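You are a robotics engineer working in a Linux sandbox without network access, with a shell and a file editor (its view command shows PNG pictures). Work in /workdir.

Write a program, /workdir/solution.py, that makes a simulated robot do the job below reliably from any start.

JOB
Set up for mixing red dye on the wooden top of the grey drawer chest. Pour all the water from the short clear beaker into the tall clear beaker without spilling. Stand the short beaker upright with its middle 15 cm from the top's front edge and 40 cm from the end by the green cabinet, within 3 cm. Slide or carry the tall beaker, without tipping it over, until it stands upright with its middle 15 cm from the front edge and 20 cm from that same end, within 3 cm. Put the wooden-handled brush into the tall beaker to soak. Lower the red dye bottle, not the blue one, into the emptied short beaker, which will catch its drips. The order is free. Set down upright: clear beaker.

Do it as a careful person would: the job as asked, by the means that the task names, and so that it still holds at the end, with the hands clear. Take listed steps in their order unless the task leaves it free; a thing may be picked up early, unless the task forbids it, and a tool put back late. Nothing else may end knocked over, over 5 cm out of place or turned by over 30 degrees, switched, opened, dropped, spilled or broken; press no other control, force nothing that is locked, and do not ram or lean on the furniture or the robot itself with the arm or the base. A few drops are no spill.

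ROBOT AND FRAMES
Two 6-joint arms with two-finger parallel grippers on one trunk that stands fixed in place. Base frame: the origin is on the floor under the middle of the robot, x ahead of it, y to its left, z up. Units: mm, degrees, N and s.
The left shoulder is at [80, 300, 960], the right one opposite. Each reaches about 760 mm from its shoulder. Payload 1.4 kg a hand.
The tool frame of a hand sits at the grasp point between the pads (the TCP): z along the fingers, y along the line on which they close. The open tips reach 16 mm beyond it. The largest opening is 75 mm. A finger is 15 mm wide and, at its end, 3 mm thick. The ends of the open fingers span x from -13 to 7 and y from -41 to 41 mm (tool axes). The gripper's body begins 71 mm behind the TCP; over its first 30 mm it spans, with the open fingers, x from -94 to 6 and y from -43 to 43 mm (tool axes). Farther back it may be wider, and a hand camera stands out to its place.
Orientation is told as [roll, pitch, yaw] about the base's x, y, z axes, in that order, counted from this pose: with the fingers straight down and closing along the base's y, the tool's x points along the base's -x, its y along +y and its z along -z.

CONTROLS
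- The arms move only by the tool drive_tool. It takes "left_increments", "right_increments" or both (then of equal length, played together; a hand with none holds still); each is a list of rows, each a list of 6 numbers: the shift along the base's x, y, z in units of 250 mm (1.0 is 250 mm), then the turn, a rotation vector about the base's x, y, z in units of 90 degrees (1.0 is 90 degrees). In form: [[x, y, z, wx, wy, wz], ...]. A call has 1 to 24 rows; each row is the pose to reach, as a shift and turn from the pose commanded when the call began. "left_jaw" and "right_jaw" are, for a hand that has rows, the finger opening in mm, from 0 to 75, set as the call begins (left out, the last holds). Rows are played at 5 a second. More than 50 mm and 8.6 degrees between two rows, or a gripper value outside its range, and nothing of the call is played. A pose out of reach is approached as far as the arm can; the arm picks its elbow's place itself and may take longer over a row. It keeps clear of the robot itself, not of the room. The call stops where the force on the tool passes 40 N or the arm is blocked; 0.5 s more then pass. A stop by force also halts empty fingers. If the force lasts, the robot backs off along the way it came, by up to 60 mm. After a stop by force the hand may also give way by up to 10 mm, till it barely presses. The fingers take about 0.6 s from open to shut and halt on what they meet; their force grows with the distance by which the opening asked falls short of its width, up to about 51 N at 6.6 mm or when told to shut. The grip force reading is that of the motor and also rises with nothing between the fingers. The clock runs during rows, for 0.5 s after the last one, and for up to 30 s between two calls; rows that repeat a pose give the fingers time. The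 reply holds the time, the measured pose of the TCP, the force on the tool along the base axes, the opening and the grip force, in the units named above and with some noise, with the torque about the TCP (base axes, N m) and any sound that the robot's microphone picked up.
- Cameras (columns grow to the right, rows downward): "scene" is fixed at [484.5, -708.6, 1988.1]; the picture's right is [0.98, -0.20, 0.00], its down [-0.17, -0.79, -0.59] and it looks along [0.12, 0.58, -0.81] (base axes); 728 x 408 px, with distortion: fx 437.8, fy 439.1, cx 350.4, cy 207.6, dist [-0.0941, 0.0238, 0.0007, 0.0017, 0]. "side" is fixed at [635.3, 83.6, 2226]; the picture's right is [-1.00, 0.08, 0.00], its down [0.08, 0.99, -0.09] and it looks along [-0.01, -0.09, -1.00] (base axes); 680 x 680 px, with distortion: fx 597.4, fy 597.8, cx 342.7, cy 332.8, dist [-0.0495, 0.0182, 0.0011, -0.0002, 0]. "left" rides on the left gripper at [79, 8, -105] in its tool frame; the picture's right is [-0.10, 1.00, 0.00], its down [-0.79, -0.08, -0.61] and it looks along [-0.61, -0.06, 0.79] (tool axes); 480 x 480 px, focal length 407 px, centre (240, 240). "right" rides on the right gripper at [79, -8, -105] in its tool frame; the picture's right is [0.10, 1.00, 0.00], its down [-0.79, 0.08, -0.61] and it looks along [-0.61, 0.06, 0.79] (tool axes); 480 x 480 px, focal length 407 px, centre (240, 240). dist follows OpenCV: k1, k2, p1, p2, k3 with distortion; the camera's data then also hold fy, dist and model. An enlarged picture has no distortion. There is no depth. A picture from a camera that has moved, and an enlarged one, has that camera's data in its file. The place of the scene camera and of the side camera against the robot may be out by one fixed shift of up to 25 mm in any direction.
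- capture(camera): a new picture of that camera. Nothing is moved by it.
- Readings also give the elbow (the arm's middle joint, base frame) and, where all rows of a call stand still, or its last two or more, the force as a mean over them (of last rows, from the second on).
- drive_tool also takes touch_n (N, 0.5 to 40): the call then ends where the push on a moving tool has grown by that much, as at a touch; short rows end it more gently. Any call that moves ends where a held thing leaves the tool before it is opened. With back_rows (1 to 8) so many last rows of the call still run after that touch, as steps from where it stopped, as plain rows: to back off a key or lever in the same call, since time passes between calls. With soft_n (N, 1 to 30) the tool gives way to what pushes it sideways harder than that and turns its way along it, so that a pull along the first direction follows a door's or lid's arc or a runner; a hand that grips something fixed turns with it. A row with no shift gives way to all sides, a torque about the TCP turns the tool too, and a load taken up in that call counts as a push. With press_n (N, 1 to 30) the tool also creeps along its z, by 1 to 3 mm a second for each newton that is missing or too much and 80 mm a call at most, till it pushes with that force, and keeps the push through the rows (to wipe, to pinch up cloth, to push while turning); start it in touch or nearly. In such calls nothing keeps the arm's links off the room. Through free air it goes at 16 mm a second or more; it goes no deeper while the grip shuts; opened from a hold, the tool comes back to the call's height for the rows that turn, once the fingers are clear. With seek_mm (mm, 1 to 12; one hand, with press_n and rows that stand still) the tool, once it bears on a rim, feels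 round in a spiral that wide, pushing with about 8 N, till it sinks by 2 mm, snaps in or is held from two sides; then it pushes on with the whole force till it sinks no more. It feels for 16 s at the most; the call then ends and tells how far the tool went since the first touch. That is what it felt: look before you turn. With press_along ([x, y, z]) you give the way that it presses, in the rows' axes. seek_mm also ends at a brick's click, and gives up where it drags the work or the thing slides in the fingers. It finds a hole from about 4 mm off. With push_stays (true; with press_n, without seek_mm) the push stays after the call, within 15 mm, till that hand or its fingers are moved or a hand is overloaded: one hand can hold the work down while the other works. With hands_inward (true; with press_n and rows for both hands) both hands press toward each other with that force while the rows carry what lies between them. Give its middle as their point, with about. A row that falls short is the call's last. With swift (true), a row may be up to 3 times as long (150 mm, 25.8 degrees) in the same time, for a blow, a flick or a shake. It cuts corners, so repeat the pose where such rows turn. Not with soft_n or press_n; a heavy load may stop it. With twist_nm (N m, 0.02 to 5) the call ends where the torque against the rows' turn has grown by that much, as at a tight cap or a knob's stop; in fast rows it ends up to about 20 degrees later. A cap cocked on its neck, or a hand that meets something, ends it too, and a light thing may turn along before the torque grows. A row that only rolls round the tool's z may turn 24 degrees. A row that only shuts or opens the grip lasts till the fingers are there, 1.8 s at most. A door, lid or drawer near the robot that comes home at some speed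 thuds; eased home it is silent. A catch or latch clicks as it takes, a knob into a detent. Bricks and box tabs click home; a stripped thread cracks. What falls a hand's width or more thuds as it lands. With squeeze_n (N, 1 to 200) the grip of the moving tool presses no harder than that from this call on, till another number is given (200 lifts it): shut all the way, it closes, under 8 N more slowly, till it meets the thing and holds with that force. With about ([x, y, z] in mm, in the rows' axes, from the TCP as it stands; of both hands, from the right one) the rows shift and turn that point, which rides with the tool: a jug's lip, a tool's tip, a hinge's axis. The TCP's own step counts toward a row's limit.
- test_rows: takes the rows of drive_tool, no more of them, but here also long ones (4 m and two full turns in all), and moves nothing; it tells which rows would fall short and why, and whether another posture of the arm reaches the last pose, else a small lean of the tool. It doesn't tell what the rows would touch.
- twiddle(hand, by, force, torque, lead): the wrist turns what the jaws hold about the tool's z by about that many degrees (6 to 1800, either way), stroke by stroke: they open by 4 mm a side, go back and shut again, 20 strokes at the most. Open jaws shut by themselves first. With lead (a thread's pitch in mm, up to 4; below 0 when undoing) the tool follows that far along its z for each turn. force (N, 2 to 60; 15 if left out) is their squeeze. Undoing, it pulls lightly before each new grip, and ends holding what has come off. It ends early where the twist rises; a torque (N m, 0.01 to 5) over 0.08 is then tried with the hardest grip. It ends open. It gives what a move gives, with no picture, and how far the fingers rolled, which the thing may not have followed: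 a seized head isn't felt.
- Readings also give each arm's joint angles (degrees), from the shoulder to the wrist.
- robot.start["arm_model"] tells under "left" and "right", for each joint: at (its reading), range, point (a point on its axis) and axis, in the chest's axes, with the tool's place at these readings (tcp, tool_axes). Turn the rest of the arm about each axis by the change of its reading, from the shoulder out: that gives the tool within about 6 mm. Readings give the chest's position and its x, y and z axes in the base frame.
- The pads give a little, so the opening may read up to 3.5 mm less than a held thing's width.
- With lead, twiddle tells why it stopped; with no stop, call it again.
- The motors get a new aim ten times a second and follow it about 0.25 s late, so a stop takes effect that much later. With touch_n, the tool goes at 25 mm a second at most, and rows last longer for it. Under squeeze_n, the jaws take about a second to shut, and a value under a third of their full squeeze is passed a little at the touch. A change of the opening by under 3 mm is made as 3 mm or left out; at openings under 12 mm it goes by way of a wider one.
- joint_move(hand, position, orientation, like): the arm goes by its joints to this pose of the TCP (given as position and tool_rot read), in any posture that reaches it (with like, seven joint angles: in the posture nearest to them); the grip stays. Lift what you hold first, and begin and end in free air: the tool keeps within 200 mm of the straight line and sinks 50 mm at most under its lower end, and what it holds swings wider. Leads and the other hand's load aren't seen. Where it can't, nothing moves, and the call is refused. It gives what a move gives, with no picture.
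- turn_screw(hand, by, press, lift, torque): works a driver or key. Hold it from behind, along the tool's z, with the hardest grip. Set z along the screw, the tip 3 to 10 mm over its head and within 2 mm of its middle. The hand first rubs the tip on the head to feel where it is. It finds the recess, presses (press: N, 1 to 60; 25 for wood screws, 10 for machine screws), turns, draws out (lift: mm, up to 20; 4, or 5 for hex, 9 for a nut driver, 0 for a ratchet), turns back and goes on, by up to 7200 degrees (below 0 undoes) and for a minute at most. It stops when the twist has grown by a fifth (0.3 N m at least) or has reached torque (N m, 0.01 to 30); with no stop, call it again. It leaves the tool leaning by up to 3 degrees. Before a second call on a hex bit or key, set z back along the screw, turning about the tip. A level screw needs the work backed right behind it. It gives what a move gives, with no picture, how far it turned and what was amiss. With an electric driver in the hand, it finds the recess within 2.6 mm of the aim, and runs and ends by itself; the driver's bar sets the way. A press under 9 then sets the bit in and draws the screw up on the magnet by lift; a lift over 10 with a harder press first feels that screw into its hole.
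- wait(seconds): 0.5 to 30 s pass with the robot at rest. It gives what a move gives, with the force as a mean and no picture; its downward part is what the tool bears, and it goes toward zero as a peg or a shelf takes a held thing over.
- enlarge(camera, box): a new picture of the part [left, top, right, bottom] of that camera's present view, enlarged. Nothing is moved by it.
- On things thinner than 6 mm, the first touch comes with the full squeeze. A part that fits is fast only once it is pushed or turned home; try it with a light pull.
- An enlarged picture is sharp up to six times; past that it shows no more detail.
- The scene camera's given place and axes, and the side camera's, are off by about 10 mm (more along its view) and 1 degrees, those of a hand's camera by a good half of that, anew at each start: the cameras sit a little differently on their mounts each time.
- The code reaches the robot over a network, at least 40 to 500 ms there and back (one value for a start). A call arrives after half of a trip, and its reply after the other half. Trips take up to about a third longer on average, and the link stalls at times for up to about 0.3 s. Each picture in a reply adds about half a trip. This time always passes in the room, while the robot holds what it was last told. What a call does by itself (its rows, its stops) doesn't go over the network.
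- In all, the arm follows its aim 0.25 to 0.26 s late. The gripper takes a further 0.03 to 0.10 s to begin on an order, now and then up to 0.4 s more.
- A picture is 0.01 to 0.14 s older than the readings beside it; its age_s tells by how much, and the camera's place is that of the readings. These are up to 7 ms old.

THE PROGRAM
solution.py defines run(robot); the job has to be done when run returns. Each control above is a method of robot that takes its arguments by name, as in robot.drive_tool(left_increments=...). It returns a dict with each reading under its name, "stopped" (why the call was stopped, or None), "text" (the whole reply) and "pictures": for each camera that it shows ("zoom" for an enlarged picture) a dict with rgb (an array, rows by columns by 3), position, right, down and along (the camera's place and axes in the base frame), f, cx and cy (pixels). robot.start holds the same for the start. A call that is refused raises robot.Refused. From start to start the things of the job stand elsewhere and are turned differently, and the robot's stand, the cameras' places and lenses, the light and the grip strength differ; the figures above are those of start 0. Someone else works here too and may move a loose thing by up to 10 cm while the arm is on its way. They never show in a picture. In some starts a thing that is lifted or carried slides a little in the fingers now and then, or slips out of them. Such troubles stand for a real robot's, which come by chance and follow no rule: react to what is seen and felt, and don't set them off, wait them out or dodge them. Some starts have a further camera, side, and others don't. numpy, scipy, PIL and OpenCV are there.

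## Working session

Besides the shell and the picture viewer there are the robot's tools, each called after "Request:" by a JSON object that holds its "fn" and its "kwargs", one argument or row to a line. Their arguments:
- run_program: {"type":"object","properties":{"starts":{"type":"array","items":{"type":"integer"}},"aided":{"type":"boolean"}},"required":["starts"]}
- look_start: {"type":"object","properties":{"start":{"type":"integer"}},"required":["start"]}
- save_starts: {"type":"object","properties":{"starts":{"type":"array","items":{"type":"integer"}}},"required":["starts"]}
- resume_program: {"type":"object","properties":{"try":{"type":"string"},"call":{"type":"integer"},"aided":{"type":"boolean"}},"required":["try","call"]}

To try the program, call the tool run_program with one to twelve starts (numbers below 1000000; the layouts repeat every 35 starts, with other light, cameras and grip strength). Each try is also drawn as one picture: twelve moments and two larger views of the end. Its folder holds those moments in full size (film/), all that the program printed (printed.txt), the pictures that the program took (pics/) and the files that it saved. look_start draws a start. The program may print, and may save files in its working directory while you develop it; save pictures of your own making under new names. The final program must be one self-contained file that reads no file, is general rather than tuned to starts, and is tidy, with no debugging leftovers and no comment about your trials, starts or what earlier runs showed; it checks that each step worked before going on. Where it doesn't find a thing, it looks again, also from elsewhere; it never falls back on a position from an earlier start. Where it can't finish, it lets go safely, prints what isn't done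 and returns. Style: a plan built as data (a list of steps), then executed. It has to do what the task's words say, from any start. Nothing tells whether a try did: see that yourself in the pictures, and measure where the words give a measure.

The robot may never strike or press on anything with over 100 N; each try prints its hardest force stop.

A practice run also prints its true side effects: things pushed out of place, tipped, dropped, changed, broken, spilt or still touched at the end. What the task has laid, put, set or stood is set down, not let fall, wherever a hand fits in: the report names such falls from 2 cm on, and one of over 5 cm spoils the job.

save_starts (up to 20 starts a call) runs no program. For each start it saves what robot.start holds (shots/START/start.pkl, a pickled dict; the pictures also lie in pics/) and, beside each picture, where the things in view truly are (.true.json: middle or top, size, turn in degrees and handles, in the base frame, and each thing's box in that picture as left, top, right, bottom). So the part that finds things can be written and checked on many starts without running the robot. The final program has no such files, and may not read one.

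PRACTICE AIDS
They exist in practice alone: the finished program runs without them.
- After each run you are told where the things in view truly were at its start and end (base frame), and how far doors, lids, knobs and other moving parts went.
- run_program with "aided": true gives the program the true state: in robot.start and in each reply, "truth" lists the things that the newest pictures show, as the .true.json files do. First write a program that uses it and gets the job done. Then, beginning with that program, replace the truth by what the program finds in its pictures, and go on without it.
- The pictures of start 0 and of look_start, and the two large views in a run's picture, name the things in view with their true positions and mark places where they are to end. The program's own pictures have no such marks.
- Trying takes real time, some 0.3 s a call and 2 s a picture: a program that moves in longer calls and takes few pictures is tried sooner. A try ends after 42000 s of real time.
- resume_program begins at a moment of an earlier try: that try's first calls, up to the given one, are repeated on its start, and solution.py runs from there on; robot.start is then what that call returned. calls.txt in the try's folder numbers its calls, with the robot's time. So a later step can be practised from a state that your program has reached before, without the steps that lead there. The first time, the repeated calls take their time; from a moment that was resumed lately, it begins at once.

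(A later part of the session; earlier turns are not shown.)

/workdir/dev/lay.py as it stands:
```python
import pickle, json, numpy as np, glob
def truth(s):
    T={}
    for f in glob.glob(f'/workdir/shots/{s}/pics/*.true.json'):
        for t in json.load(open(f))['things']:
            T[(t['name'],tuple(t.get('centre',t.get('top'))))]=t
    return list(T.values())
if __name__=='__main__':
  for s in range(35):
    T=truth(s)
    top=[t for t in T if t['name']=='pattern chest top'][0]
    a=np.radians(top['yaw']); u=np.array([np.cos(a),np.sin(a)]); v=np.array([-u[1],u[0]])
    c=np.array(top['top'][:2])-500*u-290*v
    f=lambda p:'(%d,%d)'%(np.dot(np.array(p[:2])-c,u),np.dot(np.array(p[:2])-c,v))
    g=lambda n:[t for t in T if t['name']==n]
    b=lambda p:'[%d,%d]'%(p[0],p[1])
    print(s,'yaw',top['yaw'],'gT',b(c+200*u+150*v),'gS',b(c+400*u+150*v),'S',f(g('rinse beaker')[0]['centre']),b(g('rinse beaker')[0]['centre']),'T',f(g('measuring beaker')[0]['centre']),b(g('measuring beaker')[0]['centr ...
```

```bash
cd /workdir/dev; ls; cat simall.sh; cat log.py; cat sim.py | head -200
```

```text
base.py
bottle_fit.py
dbg.py
e1.py
e2.py
e3.py
e4.py
ed.py
exp_depth.py
f1.py
f2.py
feas.py
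final_022.py
hist.py
kin0.py
lay.py
lib0.py
log.py
minp.py
mk.sh
mont.py
ov.py
pics.py
pinch.py
place.py
sags.py
scenes.pkl
sheet.py
show.py
sim.py
simall.sh
slips.py
t_407.py
t_agree.py
t_b88.py
t_brush.py
t_fing.py
t_hang.py
t_hang2.py
t_hold.py
t_loads.py
t_loads2.py
t_loads3.py
t_mask.py
t_near.py
t_neck.py
t_pairs.py
t_pairs2.py
t_pairs3.py
t_pic.py
t_rest.py
t_scenes.py
t_soak.py
t_sure.py
t_things.py
t_top.py
t_top2.py
t_wet.py
t_wide.py
widths.py
export OMP_NUM_THREADS=1 OPENBLAS_NUM_THREADS=1; cd /workdir/dev
(python3 sim.py "range(0,35,2)" "$1" > /tmp/f1.txt 2>&1 & python3 sim.py "range(1,35,2)" "$1" > /tmp/f2.txt 2>&1; wait); sort -n -s /tmp/f1.txt /tmp/f2.txt | cut -c1-400


# ---- development logging
import pickle, sys, traceback
LOG=[]; CALLS=[0,0.0]; NO_SIDE=False
import builtins
_F=[]
def say(*a):
    if not _F: _F.append(open('log.txt','w'))
    builtins.print(*a,file=_F[0],flush=True)
def print(*a):
    say(*a); t=' '.join(map(str,a))
    if not t.startswith('Plan'): builtins.print('t%.0f c%d'%(CALLS[1],CALLS[0]),t[:150])
class _Proxy:
    def __init__(s,robot):
        s._r=robot; s.start=dict(robot.start); s.Refused=robot.Refused
        if NO_SIDE: s.start['pictures']={k:v for k,v in robot.start['pictures'].items() if k!='side'}
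    def __getattr__(s,n):
        def call(**k):
            r=getattr(s._r,n)(**k); CALLS[0]+=1; CALLS[1]=r.get('clock',CALLS[1])
            for p in r.get('pictures',{}).values(): p['call']=CALLS[0]; p['cam']=k.get('camera'); p['truth']=r.get('truth')
            extra=[l for l in r['text'].split('\n') if not l.startswith(('left_','right_','chest','clock','left joints','right joints'))]
            if n=='drive_tool' and (r['stopped'] or extra): say('   !!',CALLS,r['stopped'],extra)
            return r
        return call
_vi=View.__init__
def _init(s,p): _vi(s,p); s.meta={k:v for k,v in p.items() if k!='rgb'}; s.hidden=[]
View.__init__=_init
_vh=View.hide
def _hide(s,sp): _vh(s,sp); s.hidden.append(sp)
View.hide=_hide
_fit=fit
def fit(views,shape,guess,spread,blur,seeds=None,pivot=None):
    r=_fit(views,shape,guess,spread,blur,seeds,pivot); f=sys._getframe(1); who=f.f_code.co_name
    while who in('fit_sparingly','revisit','stayed'): f=f.f_back; who=f.f_code.co_name
    if who=='plainness': return r
    if who=='search' and f.f_back.f_code.co_name=='plainness': return r
    name=([n for n,s in SHAPES.items() if s is shape] or ['top' if shape is SLAB else 'handle' if shape is HANDLE else 'neck' if shape is NECK else 'fingers'])[0]
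    LOG.append(dict(who=who,name=name,views=[(v.meta,v.pose.copy(),list(v.hidden)) for v in views],guess=guess,spread=spread,blur=blur,pivot=pivot,pose=r.pose,match=r.match,share=r.in_sight,t=CALLS[1],top=JOB[0].scene.top if JOB and JOB[0].scene else None))
    d=np.concatenate(difference(guess,r.pose)); d[:3]=transform(r.pose,[shape.middle])[0]-transform(guess,[shape.middle])[0]
    if who in('search','confirm','locate'): say('      %d %s %s %.2f/%.2f d%.0f'%(len(LOG)-1,who,name[:5],r.match,r.in_sight,np.hypot(*d[:2])))
    else: say('    %d %s %s m %.2f/%.2f'%(len(LOG)-1,who,name,r.match,r.in_sight),d.round(1).tolist())
    return r
JOB=[]
def _wrap(cls,n,tell):
    old=getattr(cls,n)
    def new(s,*a,**k):
        r=old(s,*a,**k); tell(s,r,*a); return r
    setattr(cls,n,new)
def _arm(tag): return lambda s,r,*a: say('  %s %s t%.0f c%d'%(tag,s.side,CALLS[1],CALLS[0]),s.pose[:3,3].round().astype(int).tolist(),'err',np.concatenate(difference(s.aim,s.pose)).round().astype(int).tolist(),'lead',s.lead.round().astype(int).tolist(),'w',s.width)
for _n in ('settle','set_jaw'): _wrap(Arm,_n,_arm(_n))
_wrap(Arm,'sink',lambda s,r,h:_arm('sink %.0f->%.0f'%(h,r))(s,r))
_wrap(Job,'check_load',lambda s,r,a:say('  load: lean %.1f level %.1f'%(lean(a.pose@a.load[1]),s.scene.top[2,3]-920)))
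_wrap(Job,'__init__',lambda s,r,*a:JOB.append(s))
_rw=required_way
def required_way(sc,st,sides):
    r=_rw(sc,st,sides); say('== %s: %s pitch %.0f cost %.0f'%(st,r.side,lean(r.grip@FINGERS_DOWN),r.cost)); return r
_wrap(Job,'realign',lambda s,r,o:say('  realign',np.round(o,1)))
_wrap(Job,'check_hold',lambda s,r,a:say('  hold: lean %.1f w %.1f tcp in thing'%(lean(a.pose@a.load[1]),a.width),inverse(a.load[1])[:3,3].round(1),'err',np.concatenate(difference(a.aim,a.pose)).round().astype(int).tolist()))
_run=run
def run(robot):
    try: _run(_Proxy(robot))
    except Exception: traceback.print_exc(file=sys.stdout)
    finally: pickle.dump(LOG,open('log.pkl','wb'))
    sc=JOB[0].scene
    if sc.top is not None: print('END',{n[:5]:(inverse(sc.top)@p)[:2,3].round().tolist() for n,p in sc.things.items()},CALLS)
# kinematic stand-in: no pictures, the job's own scene is the truth
import base
from base import *
S=pickle.load(open('/workdir/dev/scenes.pkl','rb'))
class Fake:
    class Refused(Exception): pass
    def __init__(s):
        s.cmd={k:v.copy() for k,v in REST.items()}; s.pose=dict(s.cmd); s.w={'left':75.,'right':75.}; s.start=s.read(''); s.t=0; s.mingap=99
    def read(s,text):
        r={'stopped':None,'text':text}
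        for k,p in s.pose.items():
            r[k+'_position']=p[:3,3]; r[k+'_tool_rot']=Rotation.from_matrix((p@FINGERS_DOWN)[:3,:3]).as_euler('xyz',degrees=True); r[k+'_gripper_width']=s.w[k]
        return r
    def wait(s,seconds): pass
    def drive_tool(s,**k):
        side='left' if 'left_increments' in k else 'right'; c0=s.cmd[side]; arm=JOB.arms[side]; prev=c0; text=''
        s.w[side]=k[side+'_jaw'] or {TALL:5,SHORT:5,RED:25,BRUSH:17}[JOB.cur]
        for i,row in enumerate(k[side+'_increments']):
            r=np.array(row)*ROW_UNITS; p=moved(c0,r[:3],r[3:]); o,sp=difference(prev,p); prev=p; s.t+=.2
            if np.linalg.norm(o)>50 or np.linalg.norm(sp)>8.6: raise s.Refused('row too long')
            sl=posture(side,p[None])[0][0]
            if sl<-3: text='out of reach: row %d short by %.1f mm'%(i+1,-2*sl); s.cmd[side]=s.pose[side]; break
            s.cmd[side]=s.pose[side]=p
            if arm.load:
                low=(p@arm.load[1])[2,3] if lean(p@arm.load[1])<45 else p[2,3]-15
                if low<JOB.scene.top[2,3]: s.pose[side]=moved(p,UP*(JOB.scene.top[2,3]-low))
        s.t+=.7
        return s.read(text)
def trial(lay,seed,verbose=False):
    global JOB
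    rnd=np.random.default_rng(lay*1000+seed); out=[]
    gain={k:rnd.normal(9,6) for k in SHOULDERS}; bias={k:rnd.normal(0,6,3) for k in SHOULDERS}; acc=np.zeros(3); tilt={k:np.random.default_rng(lay*77+seed+len(k)).normal(0,2.5,2) for k in SHOULDERS}
    state=dict(move=rnd.integers(0,8),looks=0,turned=False)
    def need(side,p):
        d=(p[:3,3]-SHOULDERS[side])*[1,1,0]
        return (bias[side]+unit(d)*gain[side]*(np.linalg.norm(d)-400)/270+rnd.normal(0,2,3))*[1,1,0]-acc
    class J(Job):
        def __init__(s,robot):
            global JOB; JOB=s
            s.eyes=Eyes.__new__(Eyes); s.eyes.corrections={}; s.robot=robot; s.arms={k:Arm(robot,k) for k in SHOULDERS}; s.scene=Scene(S[lay][0],dict(S[lay][1]),doubt=20.)
        def take_stock(s):
            s.realign(UP*(920-s.scene.top[2,3]))
            for n,p in s.scene.things.items():
                if n!=BRUSH: s.scene.things[n]=standing(*p[:2,3])
        def views_of_top(s): return []
        def survey(s,*a): return []
        def realign(s,o): acc[:2]+=o[:2]; Job.realign(s,o)
        def look_closer(s,arm,step,way):
            s.cur=step.name; state['turned']=False; w=Job.look_closer(s,arm,step,way)
            out.append('%s%s%s%.0f'%(step.name[0].upper(),'' if step.aside is None else '~',w.side[0],lean(w.grip@FINGERS_DOWN))); return w
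        def travel(s,arm,target):
            if arm.load and arm.load[0]!=BRUSH:
                w=route(arm.side,s.scene.without(arm.load[0]),arm.aim,target,arm.width,arm.load)
                if w:
                    p=along(w,5.,5.)@arm.load[1]; h=p[:,2,3]-s.scene.top[2,3]; d=np.linalg.norm(np.diff(p[:,:2,3],axis=0),axis=1)
                    out.append('(%d:%.0f/%.0f)'%(len(w),d[h[1:]>28].sum(),d.sum()))
            Job.travel(s,arm,target)
        def confirm(s,views,load=None):
            state['looks']+=1
            if state['looks']-1==state['move'] and not s.scene.container_of(s.cur):
                for _ in range(100):
                    a=rnd.uniform(0,7); old=s.scene.things[s.cur]; p=moved(old,rnd.uniform(40,100)*np.array([np.cos(a),np.sin(a),0]))
                    body=transform(p,surface(s.cur)); far=lambda q:min(apart(q,shift(*x)) for x in SHOULDERS.values())
                    if transform(inverse(s.scene.top),body)[:,:2].min()>10 and far(p)<max(far(old),660) and all(distance_to(n,q,body).min()>25 for n,q in s.scene.without(s.cur).things.items()):
                        s.scene=s.scene.with_thing(s.cur,p); raise Setback('moved')
        def sight(s,arm,name,guess,spread):
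            p=moved(guess,need(arm.side,guess)+UP*2*bias[arm.side][2]*(spread>5))
            if spread<=5: return moved(p,-RIM_MARGIN*UP*(name in BEAKERS))
            m=shift(*transform(p,[SHAPES[name].middle])[0]); d=unit((p[:3,3]-SHOULDERS[arm.side])*[1,1,0]); t=tilt[arm.side]
            return moved(m,np.zeros(3),d*t[0]+np.cross(UP,d)*t[1])@inverse(m)@p
        def check_hold(s,arm):
            if not state['turned']: state['turned']=True; arm.load=arm.load[0],turn('y',rnd.normal(0,5))@shift(rnd.normal(0,2),0.,rnd.normal(0,3))@arm.load[1]
        def check_load(s,arm):
            s.check_hold(arm); s.realign(need(arm.side,arm.pose))
    def pr(*a):
        t=' '.join(map(str,a))
        if verbose: print(t)
        if not t.startswith('Plan'): out.append('['+t.replace('Setback: ','')[:60]+']')
    old=base.Job; base.Job=J; base.print=pr; t=time.time(); f=Fake()
    try: base.run(f)
    finally: base.Job=old
    print('%2d/%d %3.0fs t%3.0f'%(lay,seed,time.time()-t,f.t),*out,flush=True)
if __name__=='__main__':
    import warnings; warnings.simplefilter('ignore')
    for seed in eval(sys.argv[2]):
        for lay in eval(sys.argv[1]): trial(lay,seed,len(sys.argv)>3)
```

```bash
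cd /workdir/dev; cat t_agree.py; echo ------; cat t_hang2.py; ls ../runs | tail -40; du -sh ../runs; df -h /workdir | tail -1
```

```text
from show import *
N={TALL:'measuring beaker',SHORT:'rinse beaker',RED:'dye bottle',BRUSH:'cement brush'}
for d in sorted(sum((glob.glob('/workdir/runs/%s'%a) for a in sys.argv[1:]),[])):
    _,L=load(d); first={}
    for e in L:
        if e['who']=='search' and len(e['views'])==2 and e['match']>.3: first.setdefault(e['name'],e)
    V=views_of(d,first[TALL]); top=first[TALL]['top']; T=[t for m,_,_ in first[TALL]['views'] for t in m['truth']]
    tt=[t for t in T if t['name']=='pattern chest top'][0]; TOP=shift(*tt['top'])@turn('z',tt['yaw'])@shift(-530.,-320.,0.)
    tops=[e for e in L if e['name']=='top']
    print(d[-12:],'top',*['%.2f/%.2f'%(e['match'],e['share']) for e in tops[1::2]],'joint',*['%.2f'%e['match'] for e in first.values()])
    for v in V:
        line='     '
        for n,e in first.items():
            s=revisit([v],n,e['pose']); p=transform(inverse(top)@s.pose,[SHAPES[n].middle])[0]
            c=[transform(inverse(TOP),[t['centre']])[0] for t in T if t['name']==N.get(n,'dye bottle')]
            err=min((p-x for x in c),key=np.linalg.norm) if c else np.full(3,99)
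            line+=' %s %.2f (%s)'%(n[:3],s.match,'%3.0f,%3.0f'%tuple(err[:2]) if np.linalg.norm(err)<45 else '   -   ')
        print(line,flush=True)
------
from show import *
np.set_printoptions(suppress=True)
first=True
for d in sorted(glob.glob('/workdir/runs/019*')+glob.glob('/workdir/runs/02[013]*')):
    _,L=load(d); txt=open(d+'/log.txt').read()
    calls=[l.split() for l in open(d+'/calls.txt') if l[0].isdigit()]
    TR={}
    for e in L:
        for mm,_,_ in e['views']:
            for t in mm['truth'] or []:
                if t['name']=='cement brush': TR[mm['call']]=t
    for m in re.finditer(r'sink 171->(-?\d+) (\w+) t\d+ c(\d+)',txt):
        seg=txt[txt.rindex('== ',0,m.start()):m.start()]
        pitch=re.search(r'pitch (\d+)',seg)[1]; leans=re.findall(r'load: lean ([\d.]+)',seg)
        st=[]
        for h in re.finditer(r'  hold: lean ([\d.]+)',seg):
            s=re.findall(r'(?:settle|set_jaw) \w+ t\d+ c(\d+) (\[.*?\]) err (\[.*?\])',seg[:h.start()])[-1]; st.append((int(s[0]),np.array(eval(s[1])),float(h[1]),eval(s[2])))
        def tr(c): return ([TR[k] for k in (c+1,c+2) if k in TR] or [None])[0]
        a,b=tr(st[1][0]),tr(st[2][0])
        if first and b: print(a,b); first=False
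        if not a or not b: continue
        out=unit((st[2][1]-SHOULDERS[m[2]])*[1,1,0]); off=np.array(b['centre'])-st[2][1]
        print(d[-12:],m[2][0],'p',pitch,'press',st[0][3][2],'lift est',leans[0],'true tilt',a['tilt'],'dz %.0f'%(a['centre'][2]-st[1][1][2]),'| over: model',st[2][2],'true',b['tilt']-90,'centre ahead %.0f aside %.0f'%(off@out,off@np.cross(UP,out)),'realigns',re.findall(r'realign (\[.*?\])',seg)[-2:],m[1])
019_start90
019_start96
019_start97
020_start107
020_start109
020_start111
020_start116
020_start128
020_start133
020_start135
020_start137
020_start138
020_start139
020_start88
020_start90
021_start107
021_start109
021_start122
021_start125
021_start128
021_start135
021_start137
021_start139
022_start400
022_start401
022_start402
022_start403
022_start404
022_start405
022_start406
022_start407
022_start408
022_start409
022_start410
022_start411
023_start401
023_start403
023_start404
023_start405
023_start407
3.1G	../runs
/dev/vda        252G  5.2G   77G   7% /
```

```bash
cd /workdir/dev; export OMP_NUM_THREADS=1 OPENBLAS_NUM_THREADS=1; cat show.py base.py; time python3 t_agree.py '019*' '023*'
```

```text
from base import *
import os
def load(run):
    d=glob.glob(f'/workdir/runs/*{run}')[-1] if not run.startswith('/') else run
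    return d,pickle.load(open(d+'/log.pkl','rb'))
def picfile(d,meta):
    calls=[l.split() for l in open(d+'/calls.txt') if l[0].isdigit()]
    k=sum(1 for l in calls[:meta['call']] if l[3] in('capture','enlarge'))
    return [f for f in sorted(glob.glob(d+'/pics/*.png')) if '/000_' not in f][k-1]
def views_of(d,e):
    out=[]
    for meta,pose,hidden in e['views']:
        img=cv2.imread(picfile(d,meta)); pic=dict(meta,rgb=img[...,::-1].copy())
        v=View(pic); v.pose=pose.copy(); v.img=bgr(pic); v.meta=meta
        for h in hidden: v.hide(h)
        out.append(v)
    return out
def shape_of(e): return SHAPES.get(e['name']) or {'top':SLAB,'handle':HANDLE,'neck':NECK,'fingers':FINGERS}[e['name']]
def tile(v,e,i,size=320,crop=True):
    sh=shape_of(e); img=v.img
    H,W=img.shape[:2]; x0,y0,w=0,0,max(H,W)
    if crop and v.meta['cam'] in('scene','side') and e['name']!='top':
        p,dep=v.pixels(transform(e['pose'],[sh.middle])); w=int(300*v.f/dep[0]); x0,y0=int(p[0,0]-w/2),int(p[0,1]-w/2)
    s=size/w
    out=cv2.warpAffine(img,np.array([[s,0,-x0*s+s/2-.5],[0,s,-y0*s+s/2-.5]]),(size,size),flags=cv2.INTER_AREA if s<1 else cv2.INTER_CUBIC)
    c=v.centre; v.centre=c-(x0,y0)
    if e['who']!='search': draw(out,v,sh,e['guess'],(255,0,255),s)
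    draw(out,v,sh,e['pose'],(0,255,0),s); v.centre=c
    cv2.putText(out,'%d %s %s %.2f c%d'%(i,e['who'],e['name'][:5],e['match'],v.meta['call']),(2,12),0,.42,(0,255,255),1)
    return out
def sheet(tiles,cols=4,name='/workdir/v/show.png'):
    while len(tiles)%cols and len(tiles)>cols: tiles.append(tiles[0]*0)
    cv2.imwrite(name,np.vstack([np.hstack(tiles[k:k+cols]) for k in range(0,len(tiles),cols)]))
if __name__=='__main__':
    size=int(os.environ.get('SZ',320)); tiles=[]
    for a in sys.argv[1:]:
        if '_' in a: d,L=load(a); continue
        e=L[int(a)]
        tiles+=[tile(v,e,int(a),size,not os.environ.get('FULL')) for v in views_of(d,e)]
    sheet(tiles,max(1,1300//size))
def tool_of(L,e):
    meta=e['views'][0][0]
    mount=[x['views'][0][1] for x in L if x['who']=='tie_to_fingers' and x['views'][0][0]['cam']==meta['cam']][0]
    return camera_pose(meta)@inverse(mount)
def true_of(e,key):
    r=[t for m,_,_ in e['views'] for t in (m['truth'] or []) if key in t['name']]
    return r[0] if r else None
OLD_HAND=np.array([(x, y, -90) for x in (-14, -44, -74) for y in (-27, 0, 27)]+[(-44, 0, -125), (-44, 0, -166)],float)
def arms_of(hidden):
    "tool poses and jaws from logged mask spheres (runs up to 020)"
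    out=[]
    for side,sp in zip(('left','right'),np.split(hidden[0],2)):
        P=sp[:11,:3]; R,_=Rotation.align_vectors(P-P.mean(0),OLD_HAND-OLD_HAND.mean(0)); T=np.eye(4); T[:3,:3]=R.as_matrix(); T[:3,3]=P.mean(0)-R.apply(OLD_HAND.mean(0))
        out.append((side,T,np.linalg.norm(sp[15,:3]-sp[16,:3])-4))
    return out
from scipy import ndimage, optimize
import sys,glob,json,pickle,time
sys.path.insert(0,'/workdir/dev')
from lay import truth
exec(''.join(open(f).read() for f in sorted(glob.glob('/workdir/src/[0-9]*.py'))))
standing=lambda x,y:shift(x,y,920.)
def scene_from_truth(T,blue=None):
    top=[t for t in T if t['name']=='pattern chest top'][0]
    TOP=shift(*top['top'])@turn('z',top['yaw'])@shift(-530.,-320.,0.)
    g=lambda n:[t for t in T if t['name']==n]
    th={TALL:standing(*g('measuring beaker')[0]['centre'][:2]),SHORT:standing(*g('rinse beaker')[0]['centre'][:2])}
    d=g('dye bottle'); th[RED]=standing(*d[0]['centre'][:2])
    if len(d)>1: th[BLUE]=standing(*d[1]['centre'][:2])
    elif blue is not None: th[BLUE]=standing(*blue)
    b=g('cement brush')[0]; a=np.radians(b['yaw'])
    th[BRUSH]=lying(BRUSH,b['centre'][0]+94*np.cos(a),b['centre'][1]+94*np.sin(a),b['yaw']+180)
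    return Scene(TOP,th)
def start(s): return pickle.load(open(f'/workdir/shots/{s}/start.pkl','rb'))
def draw(img,view,shape,pose,col=(0,255,0),s=1):
    eye=transform(inverse(pose),[view.pose[:3,3]])
    m,r,i,shown,tint=shape.outline(eye)
    a=view.pixels(transform(pose[None],m-r*.3))[0][0]; b=view.pixels(transform(pose[None],m+r*.3))[0][0]
    shown=np.broadcast_to(shown,(1,len(a)))[0]
    for p,q,k in zip(a,b,shown):
        if k and np.abs(p).max()<5000: cv2.line(img,tuple(((p+.5)*s*16-8).astype(int).tolist()),tuple(((q+.5)*s*16-8).astype(int).tolist()),col,1,cv2.LINE_AA,4)
def bgr(pic):
    rgb=pic['rgb']
    if 'dist' in pic:
        K=lambda fy:np.array([[pic['f'],0,pic['cx']],[0,fy,pic['cy']],[0,0,1]])
        rgb=cv2.undistort(rgb,K(pic['fy']),np.array(pic['dist']),None,K(pic['f']))
    return np.ascontiguousarray(rgb[...,::-1])
019_start101 top 0.79/0.91 0.79/1.00 joint 0.68 0.68 0.51 0.44 0.69
      sho 0.67 ( -2, -3) tal 0.69 ( -4, -2) blu 0.51 (   -   ) red 0.45 ( -2, -6) bru 0.67 ( -1, -3)
      sho 0.73 ( -1, -1) tal 0.76 (  0,  0) blu 0.52 (   -   ) red 0.42 ( -1, -5) bru 0.73 (  2, -3)
/019_start71 top 0.82/1.00 0.84/1.00 joint 0.68 0.66 0.49 0.46 0.55
      sho 0.69 (  0,  1) tal 0.63 (  3,  2) blu 0.54 (   -   ) red 0.51 ( -2,  0) bru 0.48 ( -1, -9)
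      sho 0.69 ( -2,  2) tal 0.67 ( -0,  3) blu 0.44 (   -   ) red 0.42 ( -2,  0) bru 0.76 ( -1, -1)
/019_start75 top 0.83/0.92 0.81/1.00 joint 0.68 0.71 0.57 0.50 0.63
      sho 0.69 ( -2, -1) tal 0.67 ( -2,  0) red 0.67 ( -4, -4) blu 0.59 (   -   ) bru 0.62 ( -4, -2)
      sho 0.67 ( -2, -1) tal 0.67 ( -1,  2) red 0.53 ( -3, -2) blu 0.40 (   -   ) bru 0.67 ( -2, -1)
/019_start77 top 0.88/1.00 0.81/0.96 joint 0.71 0.68 0.50 0.45 0.66
      sho 0.76 (  2,  2) tal 0.64 (  1, -2) red 0.57 (  1,  3) blu 0.53 (   -   ) bru 0.63 ( -2, -1)
      sho 0.67 ( -0,  1) tal 0.74 (  0, -0) red 0.44 ( -0,  4) blu 0.41 (   -   ) bru 0.70 ( -3, -1)
/019_start78 top 0.83/1.00 0.79/0.89 joint 0.69 0.65 0.49 0.46 0.64
      tal 0.75 (  2,  3) sho 0.67 ( -0,  2) red 0.51 (  3,  2) blu 0.50 (   -   ) bru 0.63 ( -1, -3)
      tal 0.70 (  1, -0) sho 0.67 (  1,  0) red 0.50 (  0,  0) blu 0.45 (   -   ) bru 0.70 ( -1, -5)
/019_start83 top 0.80/0.85 0.84/1.00 joint 0.68 0.63 0.49 0.34 0.61
      tal 0.73 ( -2, -3) sho 0.68 ( -1, -4) red 0.54 ( -2, -3) blu 0.42 (   -   ) bru 0.58 ( -3, -5)
      tal 0.72 ( -1, -0) sho 0.69 ( -3, -1) red 0.50 ( -1, -0) blu 0.40 (   -   ) bru 0.68 ( -3, -6)
/019_start86 top 0.81/1.00 0.86/1.00 joint 0.59 0.58 0.47 0.39 0.56
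      sho 0.65 (  6, -3) tal 0.60 (  7, -0) red 0.70 (  8, -2) blu 0.43 (  2, -2) bru 0.51 (  4, -1)
      sho 0.74 ( -2,  1) tal 0.72 ( -2,  0) red 0.43 ( -2,  1) blu 0.47 ( -1,  2) bru 0.71 ( -2,  0)
/019_start87 top 0.81/1.00 0.84/0.94 joint 0.70 0.63 0.46 0.37 0.59
      tal 0.77 ( -3, -2) sho 0.77 ( -3, -2) red 0.59 ( -3, -3) blu 0.47 (   -   ) bru 0.67 ( -3, -3)
      tal 0.74 (  2,  0) sho 0.73 (  2,  2) red 0.45 (  1,  1) blu 0.38 (   -   ) bru 0.61 (  2, -3)
/019_start88 top 0.76/0.78 0.85/1.00 joint 0.61 0.58 0.39 0.36 0.60
      sho 0.68 ( -3, -4) tal 0.75 ( -3, -4) red 0.39 ( -5, -5) blu 0.39 (   -   ) bru 0.60 ( -3, -2)
      sho 0.72 ( -2,  1) tal 0.65 ( -0,  1) red 0.58 ( -1,  0) blu 0.49 (   -   ) bru 0.66 ( -5,  1)
/019_start90 top 0.80/1.00 0.86/1.00 joint 0.64 0.60 0.48 0.44 0.54
      sho 0.65 (  5, -3) tal 0.65 (  7, -1) red 0.64 (  5, -6) blu 0.50 (  4, -6) bru 0.54 (  5,  3)
      sho 0.70 (  1, -1) tal 0.69 (  2,  1) red 0.51 ( -1, -1) blu 0.49 ( -2, -2) bru 0.60 (  2,  3)
/019_start96 top 0.84/0.81 0.84/0.96 joint 0.71 0.68 0.54 0.48 0.59
      sho 0.72 ( -0,  4) tal 0.75 (  2,  2) red 0.66 (  0,  4) blu 0.61 (   -   ) bru 0.61 ( -8, -0)
      sho 0.72 ( -1,  3) tal 0.68 ( -1, -0) red 0.48 ( -3,  3) blu 0.41 (   -   ) bru 0.66 ( -6, -3)
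/019_start97 top 0.79/0.99 0.78/1.00 joint 0.69 0.66 0.60 0.46 0.59
      tal 0.68 ( -0,  0) sho 0.66 ( -1,  2) red 0.73 (  0,  3) blu 0.55 (   -   ) bru 0.56 ( -5, -5)
      tal 0.72 (  2,  1) sho 0.66 (  1,  1) red 0.48 ( -0,  4) blu 0.36 (   -   ) bru 0.67 ( -3, -1)
023_start401 top 0.86/0.94 0.82/1.00 joint 0.67 0.70 0.57 0.48 0.59
      sho 0.68 (  1,  1) tal 0.70 (  3, -0) red 0.73 (  3, -1) blu 0.54 ( -3,  4) bru 0.54 (  2, -0)
      sho 0.69 (  3,  1) tal 0.69 (  5,  1) red 0.49 (  4,  2) blu 0.51 (  3,  3) bru 0.67 (  1,  0)
023_start403 top 0.84/0.95 0.83/0.98 joint 0.71 0.59 0.54 0.52 0.64
      sho 0.75 ( -1,  0) tal 0.62 (  1,  1) red 0.70 ( -2, -4) blu 0.59 (   -   ) bru 0.69 ( -4, -1)
      sho 0.72 (  1,  2) tal 0.62 (  3,  3) red 0.51 (  0,  0) blu 0.51 (   -   ) bru 0.69 (  0,  1)
023_start404 top 0.83/1.00 0.86/0.99 joint 0.64 0.63 0.49 0.44 0.60
      sho 0.61 (  7, -1) tal 0.58 (  7,  0) red 0.62 (  8, -4) blu 0.41 (   -   ) bru 0.60 (  3,  7)
      sho 0.77 (  1,  1) tal 0.70 (  1,  0) red 0.49 (  0, -2) blu 0.55 (   -   ) bru 0.67 ( -1, -2)
023_start405 top 0.86/0.87 0.81/1.00 joint 0.70 0.63 0.46 0.48 0.61
      tal 0.75 (  0,  0) sho 0.71 ( -1, -2) red 0.54 ( -2, -3) blu 0.43 ( -0, -7) bru 0.60 (  2, -4)
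      tal 0.74 (  4,  1) sho 0.62 (  3, -2) red 0.49 (  1, -1) blu 0.45 ( -1, -2) bru 0.65 (  2, -7)
023_start407 top 0.81/0.85 0.78/1.00 joint 0.50 0.53 0.37 0.36 0.60
      tal 0.65 ( -4,  0) sho 0.67 ( -4,  2) blu 0.52 (   -   ) red 0.60 ( -7,  0) bru 0.62 ( -5, -3)
      tal 0.64 (  6,  2) sho 0.70 (  5,  5) blu 0.38 (   -   ) red 0.41 (  4,  6) bru 0.73 (  1, -1)
real	0m30.874s
user	0m29.924s
sys	0m0.601s
```

```bash
cd /workdir/dev; export OMP_NUM_THREADS=1 OPENBLAS_NUM_THREADS=1; python3 t_hang2.py | cut -c1-260; grep -v "^      \|inside" ../runs/023_start401/log.txt | cut -c1-200 | head -120
```

```text
{'name': 'cement brush', 'centre': [368.0, 144.0, 954.0], 'size': [188.0, 28.0, 16.0], 'yaw': 78.0, 'tilt': 2, 'foot_top_z': [945.0, 963.0]} {'name': 'cement brush', 'centre': [483.0, 281.0, 1190.0], 'size': [188.0, 28.0, 16.0], 'yaw': 179.0, 'tilt': 85, 'foot
019_start101 l p 85 press 0 lift est 87.3 true tilt 2 dz -20 | over: model 0.3 true -5 centre ahead 13 aside -4 realigns ['[-3.4 -2.  -0.2]', '[ 5.2 -7.5  7. ]'] -5
/019_start71 l p 95 press 3 lift est 88.5 true tilt 1 dz -10 | over: model 0.9 true -2 centre ahead 9 aside 0 realigns ['[-2.7 -5.  -1.2]', '[-6.7 11.9 18.2]'] 1
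/019_start75 r p 100 press 3 lift est 98.5 true tilt 10 dz -7 | over: model 0.4 true 9 centre ahead 17 aside 6 realigns ['[ 7.  -4.2  5.1]', '[ 0.6 -4.4  0.8]'] -2
/019_start77 l p 110 press 11 lift est 89.5 true tilt 22 dz -16 | over: model 0.4 true 2 centre ahead 17 aside -2 realigns ['[ 4.  -1.2  3.7]', '[-12.1   8.3 -10.4]'] 3
/019_start78 l p 95 press 0 lift est 90.7 true tilt 8 dz -13 | over: model 0.4 true 0 centre ahead 9 aside -2 realigns ['[-2.1  0.3  1.7]', '[ -3.5   9.8 -11.1]'] -5
/019_start83 l p 85 press -1 lift est 90.8 true tilt 11 dz -9 | over: model 1.2 true -1 centre ahead 3 aside -1 realigns ['[-1.1  1.2  4.5]', '[ 0.9 -5.5  4.8]'] -16
/019_start86 l p 95 press 9 lift est 87.1 true tilt 11 dz -5 | over: model 0.7 true 0 centre ahead -2 aside -1 realigns ['[  8.8 -14.5  -4.7]', '[ 6.4 15.3  6.3]'] 0
/019_start87 l p 110 press 10 lift est 89.9 true tilt 19 dz -2 | over: model 0.4 true 2 centre ahead -6 aside 5 realigns ['[ 4.5 -1.4 -8. ]', '[15.4 -6.8 20.1]'] -21
/019_start88 r p 105 press 6 lift est 92.7 true tilt 8 dz -12 | over: model 0.3 true 1 centre ahead 16 aside -6 realigns ['[ 4.7 -2.2  6.4]', '[-18.3   8.4  -5.5]'] 9
/019_start90 l p 80 press -2 lift est 88.9 true tilt 4 dz -12 | over: model 0.4 true 1 centre ahead -1 aside 3 realigns ['[5.1 2.6 2.1]', '[ 12.4  -0.6 -15.7]'] -18
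/019_start96 l p 110 press 6 lift est 89.3 true tilt 3 dz -8 | over: model 0.5 true 11 centre ahead 21 aside 0 realigns ['[ 5.2  5.4 -2.4]', '[-13.  -18.9  -1.4]'] 5
/019_start97 l p 75 press -1 lift est 91.2 true tilt 0 dz -17 | over: model 0.8 true 2 centre ahead 13 aside -4 realigns ['[-1.3 -2.9  3. ]', '[0. 0. 0.]'] -20
020_start111 l p 90 press 1 lift est 89.5 true tilt 7 dz -10 | over: model 0.3 true 0 centre ahead 10 aside 0 realigns ['[ 1.  -1.7 -4. ]', '[2.6 5.1 3.8]'] 4
020_start116 l p 80 press 7 lift est 90.7 true tilt 9 dz -9 | over: model 0.4 true -1 centre ahead 6 aside -1 realigns ['[ 0.3  5.4 -0.9]', '[11.2 -0.5  5.8]'] 0
020_start128 l p 100 press 7 lift est 89.1 true tilt 14 dz -14 | over: model 0.5 true -1 centre ahead 3 aside 1 realigns ['[ 6.6 -5.8 -0.4]', '[ 5.3 -0.8 -6.6]'] -2
020_start133 l p 75 press 16 lift est 88.3 true tilt 15 dz -27 | over: model 0.1 true -5 centre ahead 13 aside 1 realigns ['[-4.2  3.6  3.1]', '[-7.8 -0.6 -3.5]'] -14
020_start135 l p 100 press 0 lift est 85.9 true tilt 11 dz -9 | over: model 0.9 true 9 centre ahead 27 aside -1 realigns ['[-3.4  5.9 -6.8]', '[ 0.1 -1.2 -1.8]'] 10
020_start137 l p 95 press 11 lift est 92.0 true tilt 8 dz -8 | over: model 0.2 true 3 centre ahead -1 aside 0 realigns ['[ 6.9 -0.6  5.6]', '[10.3 -0.9  2. ]'] -14
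020_start138 l p 85 press -3 lift est 87.6 true tilt 0 dz -9 | over: model 0.3 true -2 centre ahead 5 aside 0 realigns ['[-4.9  2.6 -0.2]', '[-4.8  3.1  4.7]'] -7
020_start139 l p 95 press 1 lift est 87.1 true tilt 7 dz -9 | over: model 1.4 true -3 centre ahead 5 aside -1 realigns ['[-4.4 -1.7 -4.2]', '[-1.4  5.2  1.7]'] 5
/020_start88 r p 105 press 5 lift est 97.0 true tilt 8 dz -12 | over: model 0.6 true 5 centre ahead 22 aside -8 realigns ['[ 2.7 -2.   7.6]', '[ -1.7 -15.8   6.5]'] -11
021_start107 l p 85 press 1 lift est 88.7 true tilt 7 dz -16 | over: model 0.8 true -1 centre ahead 13 aside -3 realigns ['[0. 0. 0.]', '[-10.4  -4.7   0.4]'] -5
021_start109 l p 90 press 3 lift est 90.5 true tilt 9 dz -10 | over: model 0.8 true 1 centre ahead 7 aside 1 realigns ['[0. 0. 0.]', '[ 5.4 -1.4  0. ]'] -2
021_start122 l p 100 press 6 lift est 90.0 true tilt 8 dz -6 | over: model 1.0 true 3 centre ahead -2 aside 8 realigns ['[-3.8  1.9  2. ]', '[ 10.2  -5.5 -15.1]'] -3
021_start125 l p 80 press 2 lift est 92.9 true tilt 9 dz -4 | over: model 0.4 true 3 centre ahead -3 aside 2 realigns ['[ 5.1  7.7 -3.5]', '[ 3.5 -0.1 -2.4]'] -16
021_start128 l p 95 press 9 lift est 89.9 true tilt 15 dz -11 | over: model 1.3 true 9 centre ahead 23 aside -1 realigns ['[-4.2 -8.2  0.7]', '[-1.3  1.4  2.4]'] -3
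021_start135 l p 100 press 4 lift est 96.8 true tilt 8 dz -9 | over: model 0.4 true 11 centre ahead 28 aside -1 realigns ['[-0.8 -3.  -2.1]', '[0. 0. 0.]'] 143
021_start135 l p 95 press 1 lift est 91.5 true tilt 0 dz -10 | over: model 1.3 true 0 centre ahead 6 aside -2 realigns ['[-2.   0.9 -1.2]', '[0. 0. 0.]'] -0
021_start139 l p 85 press 11 lift est 87.2 true tilt 13 dz -9 | over: model 0.9 true -2 centre ahead 5 aside -1 realigns ['[-11.2  -8.8  -4.9]', '[ 1.4  9.1 12.1]'] 7
023_start401 l p 90 press 6 lift est 93.5 true tilt 16 dz -8 | over: model 0.9 true 5 centre ahead 5 aside -0 realigns ['[ 6.7  0.8 -8. ]', '[6.9 2.6 7.6]'] -1
023_start403 r p 105 press 6 lift est 98.6 true tilt 5 dz -11 | over: model 0.6 true 8 centre ahead 27 aside -5 realigns ['[9.2 4.2 5.9]', '[ 0. -0.  0.]'] 151
023_start403 r p 105 press 7 lift est 88.8 true tilt 7 dz -13 | over: model 4.3 true 0 centre ahead 18 aside -2 realigns ['[12.8 -3.8  8.1]', '[0. 0. 0.]'] 2
023_start404 r p 85 press 8 lift est 96.1 true tilt 4 dz -8 | over: model 0.7 true 8 centre ahead 17 aside 1 realigns ['[-2.7 -2.  -3.2]', '[ 5.5  8.7 12.1]'] -2
023_start405 l p 80 press 4 lift est 88.9 true tilt 6 dz -10 | over: model 0.2 true 0 centre ahead -3 aside 5 realigns ['[11.   3.7 -3.9]', '[ 1.1 -1.6 -0.6]'] -19
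023_start407 r p 90 press 6 lift est 96.0 true tilt 15 dz -7 | over: model 0.1 true 6 centre ahead 14 aside 8 realigns ['[-6.   6.1 -0.8]', '[ 5.2 -8.9  1.6]'] -3
    0 tie_to_fingers fingers m 0.72/2.00 [-3.6, -2.3, 6.1, -0.3, -0.3, 0.1]
    1 tie_to_fingers fingers m 0.89/1.97 [1.2, -5.3, 0.9, 0.4, -0.1, 0.0]
    2 find_top top m 0.86/0.94 [68.9, -65.0, 7.7, -0.6, 0.5, 5.6]
    3 find_top top m 0.86/0.94 [-0.6, -0.1, 0.8, -0.1, 0.0, -0.0]
    4 find_top top m 0.82/1.00 [72.8, -59.3, 9.5, -0.9, -0.9, 4.6]
    5 find_top top m 0.82/1.00 [0.1, -0.1, 0.4, -0.0, 0.1, 0.0]
  realign [0. 0. 0.]
Plan: set the red bottle aside; stand the tall beaker at its place; pour the water and stand the short beaker at its place; put the red bottle into the short beaker; put the brush into the tall beaker
== set the red bottle aside: left pitch 50 cost 12
    16 sight red bottle m 0.83/0.75 [7.7, -13.5, -14.0, 2.2, 0.2, -0.0]
  realign [  7.8 -15.7 -13.9]
== set the red bottle aside: left pitch 50 cost 12
  settle left t55 c20 [451, 148, 1034] err [1, 0, -1, 0, 0, 0] lead [-1, 0, 0, 0, 0, 0] w 56.1
    17 sight red bottle m 0.81/0.74 [-2.9, 4.6, 6.7, 0.0, -0.7, 0.0]
  settle left t60 c23 [475, 143, 1035] err [0, 0, -1, 0, 0, 0] lead [5, -1, 2, 0, -1, 0] w 56.1
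  set_jaw left t62 c24 [478, 142, 1037] err [3, -1, 1, 0, -1, 0] lead [0, 0, 0, 0, 0, 0] w 25.4
    18 check_hold red bottle m 0.80/0.60 [1.2, -0.0, 0.5, -0.4, -2.3, 0.1]
  hold: lean 3.8 w 25.4 tcp in thing [ -2.5  -0.  123. ] err [3, -1, 1, 0, -1, 0]
  realign [0. 0. 8.]
   !! [27, 67.6] stopped in row 2 (left hand): the held thing left the tool; the commanded pose is now the measured one ['stopped in row 2 (left hand): the held thing left the tool; the commanded pose
Setback: stopped in row 2 (left hand): the held thing left the tool; the commanded pose is now the measured one
  settle left t71 c29 [464, 146, 1099] err [0, 0, 2, 0, 0, 0] lead [-2, 0, 7, 0, -1, 0] w 0.0
  realign [0.  0.  5.9]
Plan: set the red bottle aside; stand the tall beaker at its place; pour the water and stand the short beaker at its place; put the red bottle into the short beaker; put the brush into the tall beaker
== set the red bottle aside: right pitch 55 cost 12
    34 sight red bottle m 0.84/0.75 [2.6, 17.3, 0.6, 1.1, -1.2, -0.0]
  realign [ 1.4 16.2  0.4]
== set the red bottle aside: right pitch 55 cost 12
  settle right t127 c43 [460, 124, 1047] err [0, 0, -2, 0, 0, 0] lead [1, 2, -4, 0, 0, 0] w 56.1
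    35 sight red bottle m 0.84/0.65 [-4.1, -5.6, 2.6, 0.3, 0.3, -0.0]
  settle right t132 c46 [477, 140, 1046] err [1, 0, 0, 0, 0, 0] lead [1, 2, -6, 0, 0, 0] w 56.1
  set_jaw right t134 c47 [476, 141, 1046] err [0, 0, 0, 0, 0, 0] lead [0, 0, 0, 0, 0, 0] w 24.8
    36 check_hold red bottle m 0.78/0.54 [0.8, 1.7, 1.0, 2.3, -1.4, -0.2]
  hold: lean 4.4 w 24.8 tcp in thing [-3.000e+00 -1.000e-01  1.222e+02] err [0, 0, 0, 0, 0, 0]
  realign [0.  0.  2.9]
  settle right t143 c53 [476, 141, 1059] err [-1, 0, -5, 0, 0, 0] lead [2, 1, 34, 3, -3, 0] w 24.8
    37 check_hold red bottle m 0.85/0.55 [-2.1, -3.4, -0.1, -1.2, 0.3, -0.1]
  hold: lean 2.6 w 24.8 tcp in thing [-1.00e-01 -1.00e-01  1.22e+02] err [-1, 0, -5, 0, 0, 0]
    38 find_load red bottle m 0.86/0.50 [1.7, 3.6, -3.7, 4.6, -1.1, 0.5]
  realign [-0.7  0.9  0. ]
  load: lean 6.9 level 3.4
  settle right t155 c58 [437, -178, 1068] err [-2, 0, 2, 0, 0, 0] lead [1, 0, 18, 1, -3, 0] w 24.8
  settle right t160 c60 [532, -331, 1064] err [-2, -2, 1, 0, 0, 0] lead [8, -3, 18, 0, -4, -1] w 24.8
    43 check_hold red bottle m 0.81/0.58 [-1.5, -1.1, 0.7, -1.0, -1.2, 0.0]
  hold: lean 1.6 w 24.8 tcp in thing [  2.6   0.2 121.3] err [-2, -2, 1, 0, 0, 0]
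    44 find_load red bottle m 0.82/0.32 [-7.0, 10.4, 0.2, 4.9, 1.4, -0.2]
  realign [ 5.3 -5.3 -0. ]
  load: lean 3.7 level 3.4
  settle right t166 c64 [541, -335, 1062] err [0, -1, -1, 1, 0, -1] lead [8, -3, 18, 0, -4, -1] w 24.8
  sink 18->-0 right t176 c70 [550, -336, 1044] err [8, -1, 11, 1, -2, -1] lead [8, -3, 18, 0, -4, -1] w 24.8
  set_jaw right t179 c71 [550, -336, 1044] err [8, -2, 11, 1, -2, -1] lead [8, -3, 18, 0, -4, -1] w 55.8
  settle right t182 c73 [519, -332, 1047] err [-1, 1, -2, 0, 0, 0] lead [-2, 1, 8, 0, -1, 0] w 55.8
  realign [-0.  -0.  -3.4]
== stand the tall beaker at its place: left pitch 64 cost 25
    59 sight tall beaker m 0.78/0.49 [-4.1, -4.0, -10.8, 3.6, 0.2, -0.0]
  realign [ -3.6 -11.8  -1.8]
== stand the tall beaker at its place: left pitch 64 cost 30
  settle left t207 c83 [557, -75, 1094] err [0, 0, 0, 0, 0, 0] lead [-1, -4, -8, 1, 1, 0] w 40.0
    60 sight tall beaker m 0.86/0.28 [4.9, 7.3, -3.5, 0.5, 0.8, -0.0]
  settle left t216 c89 [570, -70, 1055] err [0, -1, -5, 0, 0, 0] lead [-1, 0, 4, 0, -1, 0] w 40.0
  set_jaw left t218 c90 [571, -70, 1056] err [1, -1, -4, 0, 0, 0] lead [0, 0, 0, 0, 0, 0] w 8.1
    61 check_hold tall beaker m 0.75/0.29 [-0.5, 2.1, 7.5, 0.4, -1.0, -0.0]
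  hold: lean 4.5 w 8.1 tcp in thing [ -3.2  45.3 137.1] err [1, -1, -4, 0, 0, 0]
  realign [0.  0.  1.2]
  settle left t223 c93 [571, -70, 1072] err [0, 0, 0, 0, 0, 0] lead [2, -2, -1, 0, 0, 0] w 7.8
    62 check_hold tall beaker m 0.70/0.29 [3.9, -0.3, 0.2, 0.6, -0.6, -0.0]
  hold: lean 5.1 w 7.8 tcp in thing [ -6.5  45.1 136.3] err [0, 0, 0, 0, 0, 0]
    63 find_load tall beaker m 0.76/0.92 [-5.5, -11.4, 3.0, -4.8, -1.7, -0.4]
    64 find_load tall beaker m 0.83/0.85 [-3.7, -11.9, 0.4, -4.3, -0.1, -1.3]
  realign [5.5 6.5 0. ]
  load: lean 1.8 level -0.6
  settle left t234 c99 [482, -60, 1071] err [0, 0, -1, 0, 0, 0] lead [0, -2, 14, -2, -1, 0] w 7.4
  settle left t241 c101 [473, 304, 1072] err [-3, 0, 1, 0, 0, 0] lead [0, 1, 1, 0, 0, -1] w 7.4
    69 check_hold tall beaker m 0.81/0.29 [-4.5, 3.5, -4.0, 2.8, 1.9, -0.7]
  hold: lean 3.2 w 7.4 tcp in thing [ -4.   44.9 138.2] err [-3, 0, 1, 0, 0, 0]
    70 find_load tall beaker m 0.68/0.90 [6.8, 1.4, 1.9, -3.2, -3.4, 0.5]
    71 find_load tall beaker m 0.66/0.91 [5.4, -3.3, 5.5, -3.0, -3.5, 0.7]
    72 find_load tall beaker m 0.80/0.89 [8.7, -1.2, 2.1, -2.7, -2.1, -0.5]
  realign [-4.8 -3.   0. ]
  load: lean 0.8 level -0.6
  settle left t251 c108 [473, 300, 1074] err [0, 0, 2, 0, 0, 0] lead [3, -1, 0, 0, 0, 0] w 7.1
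  sink 15->-5 left t260 c114 [477, 300, 1055] err [4, 0, 12, 0, -2, 0] lead [3, -1, 0, 0, 0, 0] w 7.1
  set_jaw left t263 c115 [476, 300, 1052] err [3, 0, 9, 0, -2, 0] lead [3, -1, 0, 0, 0, 0] w 40.0
  settle left t266 c116 [468, 301, 1088] err [0, 0, 0, 0, 0, 0] lead [0, 0, 0, 0, 0, 0] w 40.0
  realign [0.  0.  0.6]
Setback: the tall beaker did not end at its place
  realign [0. 0. 0.]
Plan: stand the tall beaker at its place; pour the water and stand the short beaker at its place; put the red bottle into the short beaker; put the brush into the tall beaker
== stand the tall beaker at its place: left pitch 40 cost 12
    93 sight tall beaker m 0.88/0.52 [-8.1, 0.7, -10.7, 2.4, 0.6, -0.0]
  realign [-6.6 -5.2 -3.5]
== stand the tall beaker at its place: left pitch 37 cost 12
  settle left t291 c127 [468, 201, 1097] err [0, 0, 0, 0, 0, 0] lead [1, 1, -6, 0, 1, 0] w 40.0
    94 sight tall beaker m 0.81/0.42 [-2.1, 10.0, -2.1, -0.9, 0.8, -0.0]
  settle left t297 c130 [474, 211, 1044] err [0, 0, -2, 0, 0, 0] lead [1, 0, -3, 0, 1, 0] w 40.0
  set_jaw left t299 c131 [474, 211, 1044] err [0, 1, -2, 0, 0, 0] lead [0, 0, 0, 0, 0, 0] w 5.0
    95 check_hold tall beaker m 0.69/0.38 [-0.6, -1.0, 6.2, -1.4, 0.8, -0.1]
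    96 check_hold tall beaker m 0.72/0.37 [-0.2, -1.1, 5.9, -2.0, 1.0, 0.8]
    97 check_hold tall beaker m 0.72/0.35 [-2.0, -0.4, 5.9, -2.2, 1.1, -0.6]
  hold: lean 2.4 w 5.0 tcp in thing [  0.   45.8 128. ] err [0, 1, -2, 0, 0, 0]
  realign [-0.  -0.  -0.2]
  settle left t302 c133 [472, 212, 1058] err [-2, 1, -1, 0, 0, 0] lead [0, 0, 0, 0, 0, 0] w 5.0
    98 check_hold tall beaker m 0.70/0.37 [-0.7, 0.2, 0.4, -0.5, 0.8, 0.3]
  hold: lean 3.2 w 5.0 tcp in thing [  0.2  45.1 128.3] err [-2, 1, -1, 0, 0, 0]
    99 find_load tall beaker m 0.83/0.93 [3.3, -11.1, -0.5, -1.6, -3.2, 0.6]
    100 find_load tall beaker m 0.84/0.86 [4.9, -12.5, 1.8, -1.5, -1.6, 1.9]
  realign [-1.7 10.2 -0. ]
  load: lean 2.2 level -3.7
  settle left t312 c138 [468, 305, 1056] err [0, 0, -4, 0, 1, 0] lead [0, 0, 5, 0, -1, 1] w 5.0
    105 check_hold tall beaker m 0.69/0.36 [-2.8, 0.8, -0.6, 0.7, 2.0, -0.3]
    106 check_hold tall beaker m 0.67/0.35 [-3.9, 1.1, 0.1, 1.1, 2.3, 1.9]
    107 check_hold tall beaker m 0.66/0.36 [-4.5, 1.3, 0.0, 1.2, 2.1, 1.1]
  hold: lean 2.8 w 5.0 tcp in thing [  1.1  45.  128.6] err [0, 0, -4, 0, 1, 0]
    108 find_load tall beaker m 0.70/0.90 [2.5, -0.4, 1.5, -1.3, -3.0, -0.1]
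    109 find_load tall beaker m 0.70/0.90 [2.2, -1.8, 2.6, -1.3, -2.9, 0.3]
    110 find_load tall beaker m 0.83/0.81 [5.4, 0.6, 1.3, -1.0, -1.6, -0.6]
  realign [-2.  -1.2 -0. ]
  load: lean 0.5 level -3.7
  settle left t319 c143 [467, 304, 1059] err [-1, 1, -1, 0, 0, 0] lead [0, -1, 7, 0, -1, 1] w 4.7
  sink 15->1 left t329 c149 [466, 304, 1045] err [-2, 1, 15, 0, -2, 0] lead [0, -1, 7, 0, -1, 1] w 4.7
```

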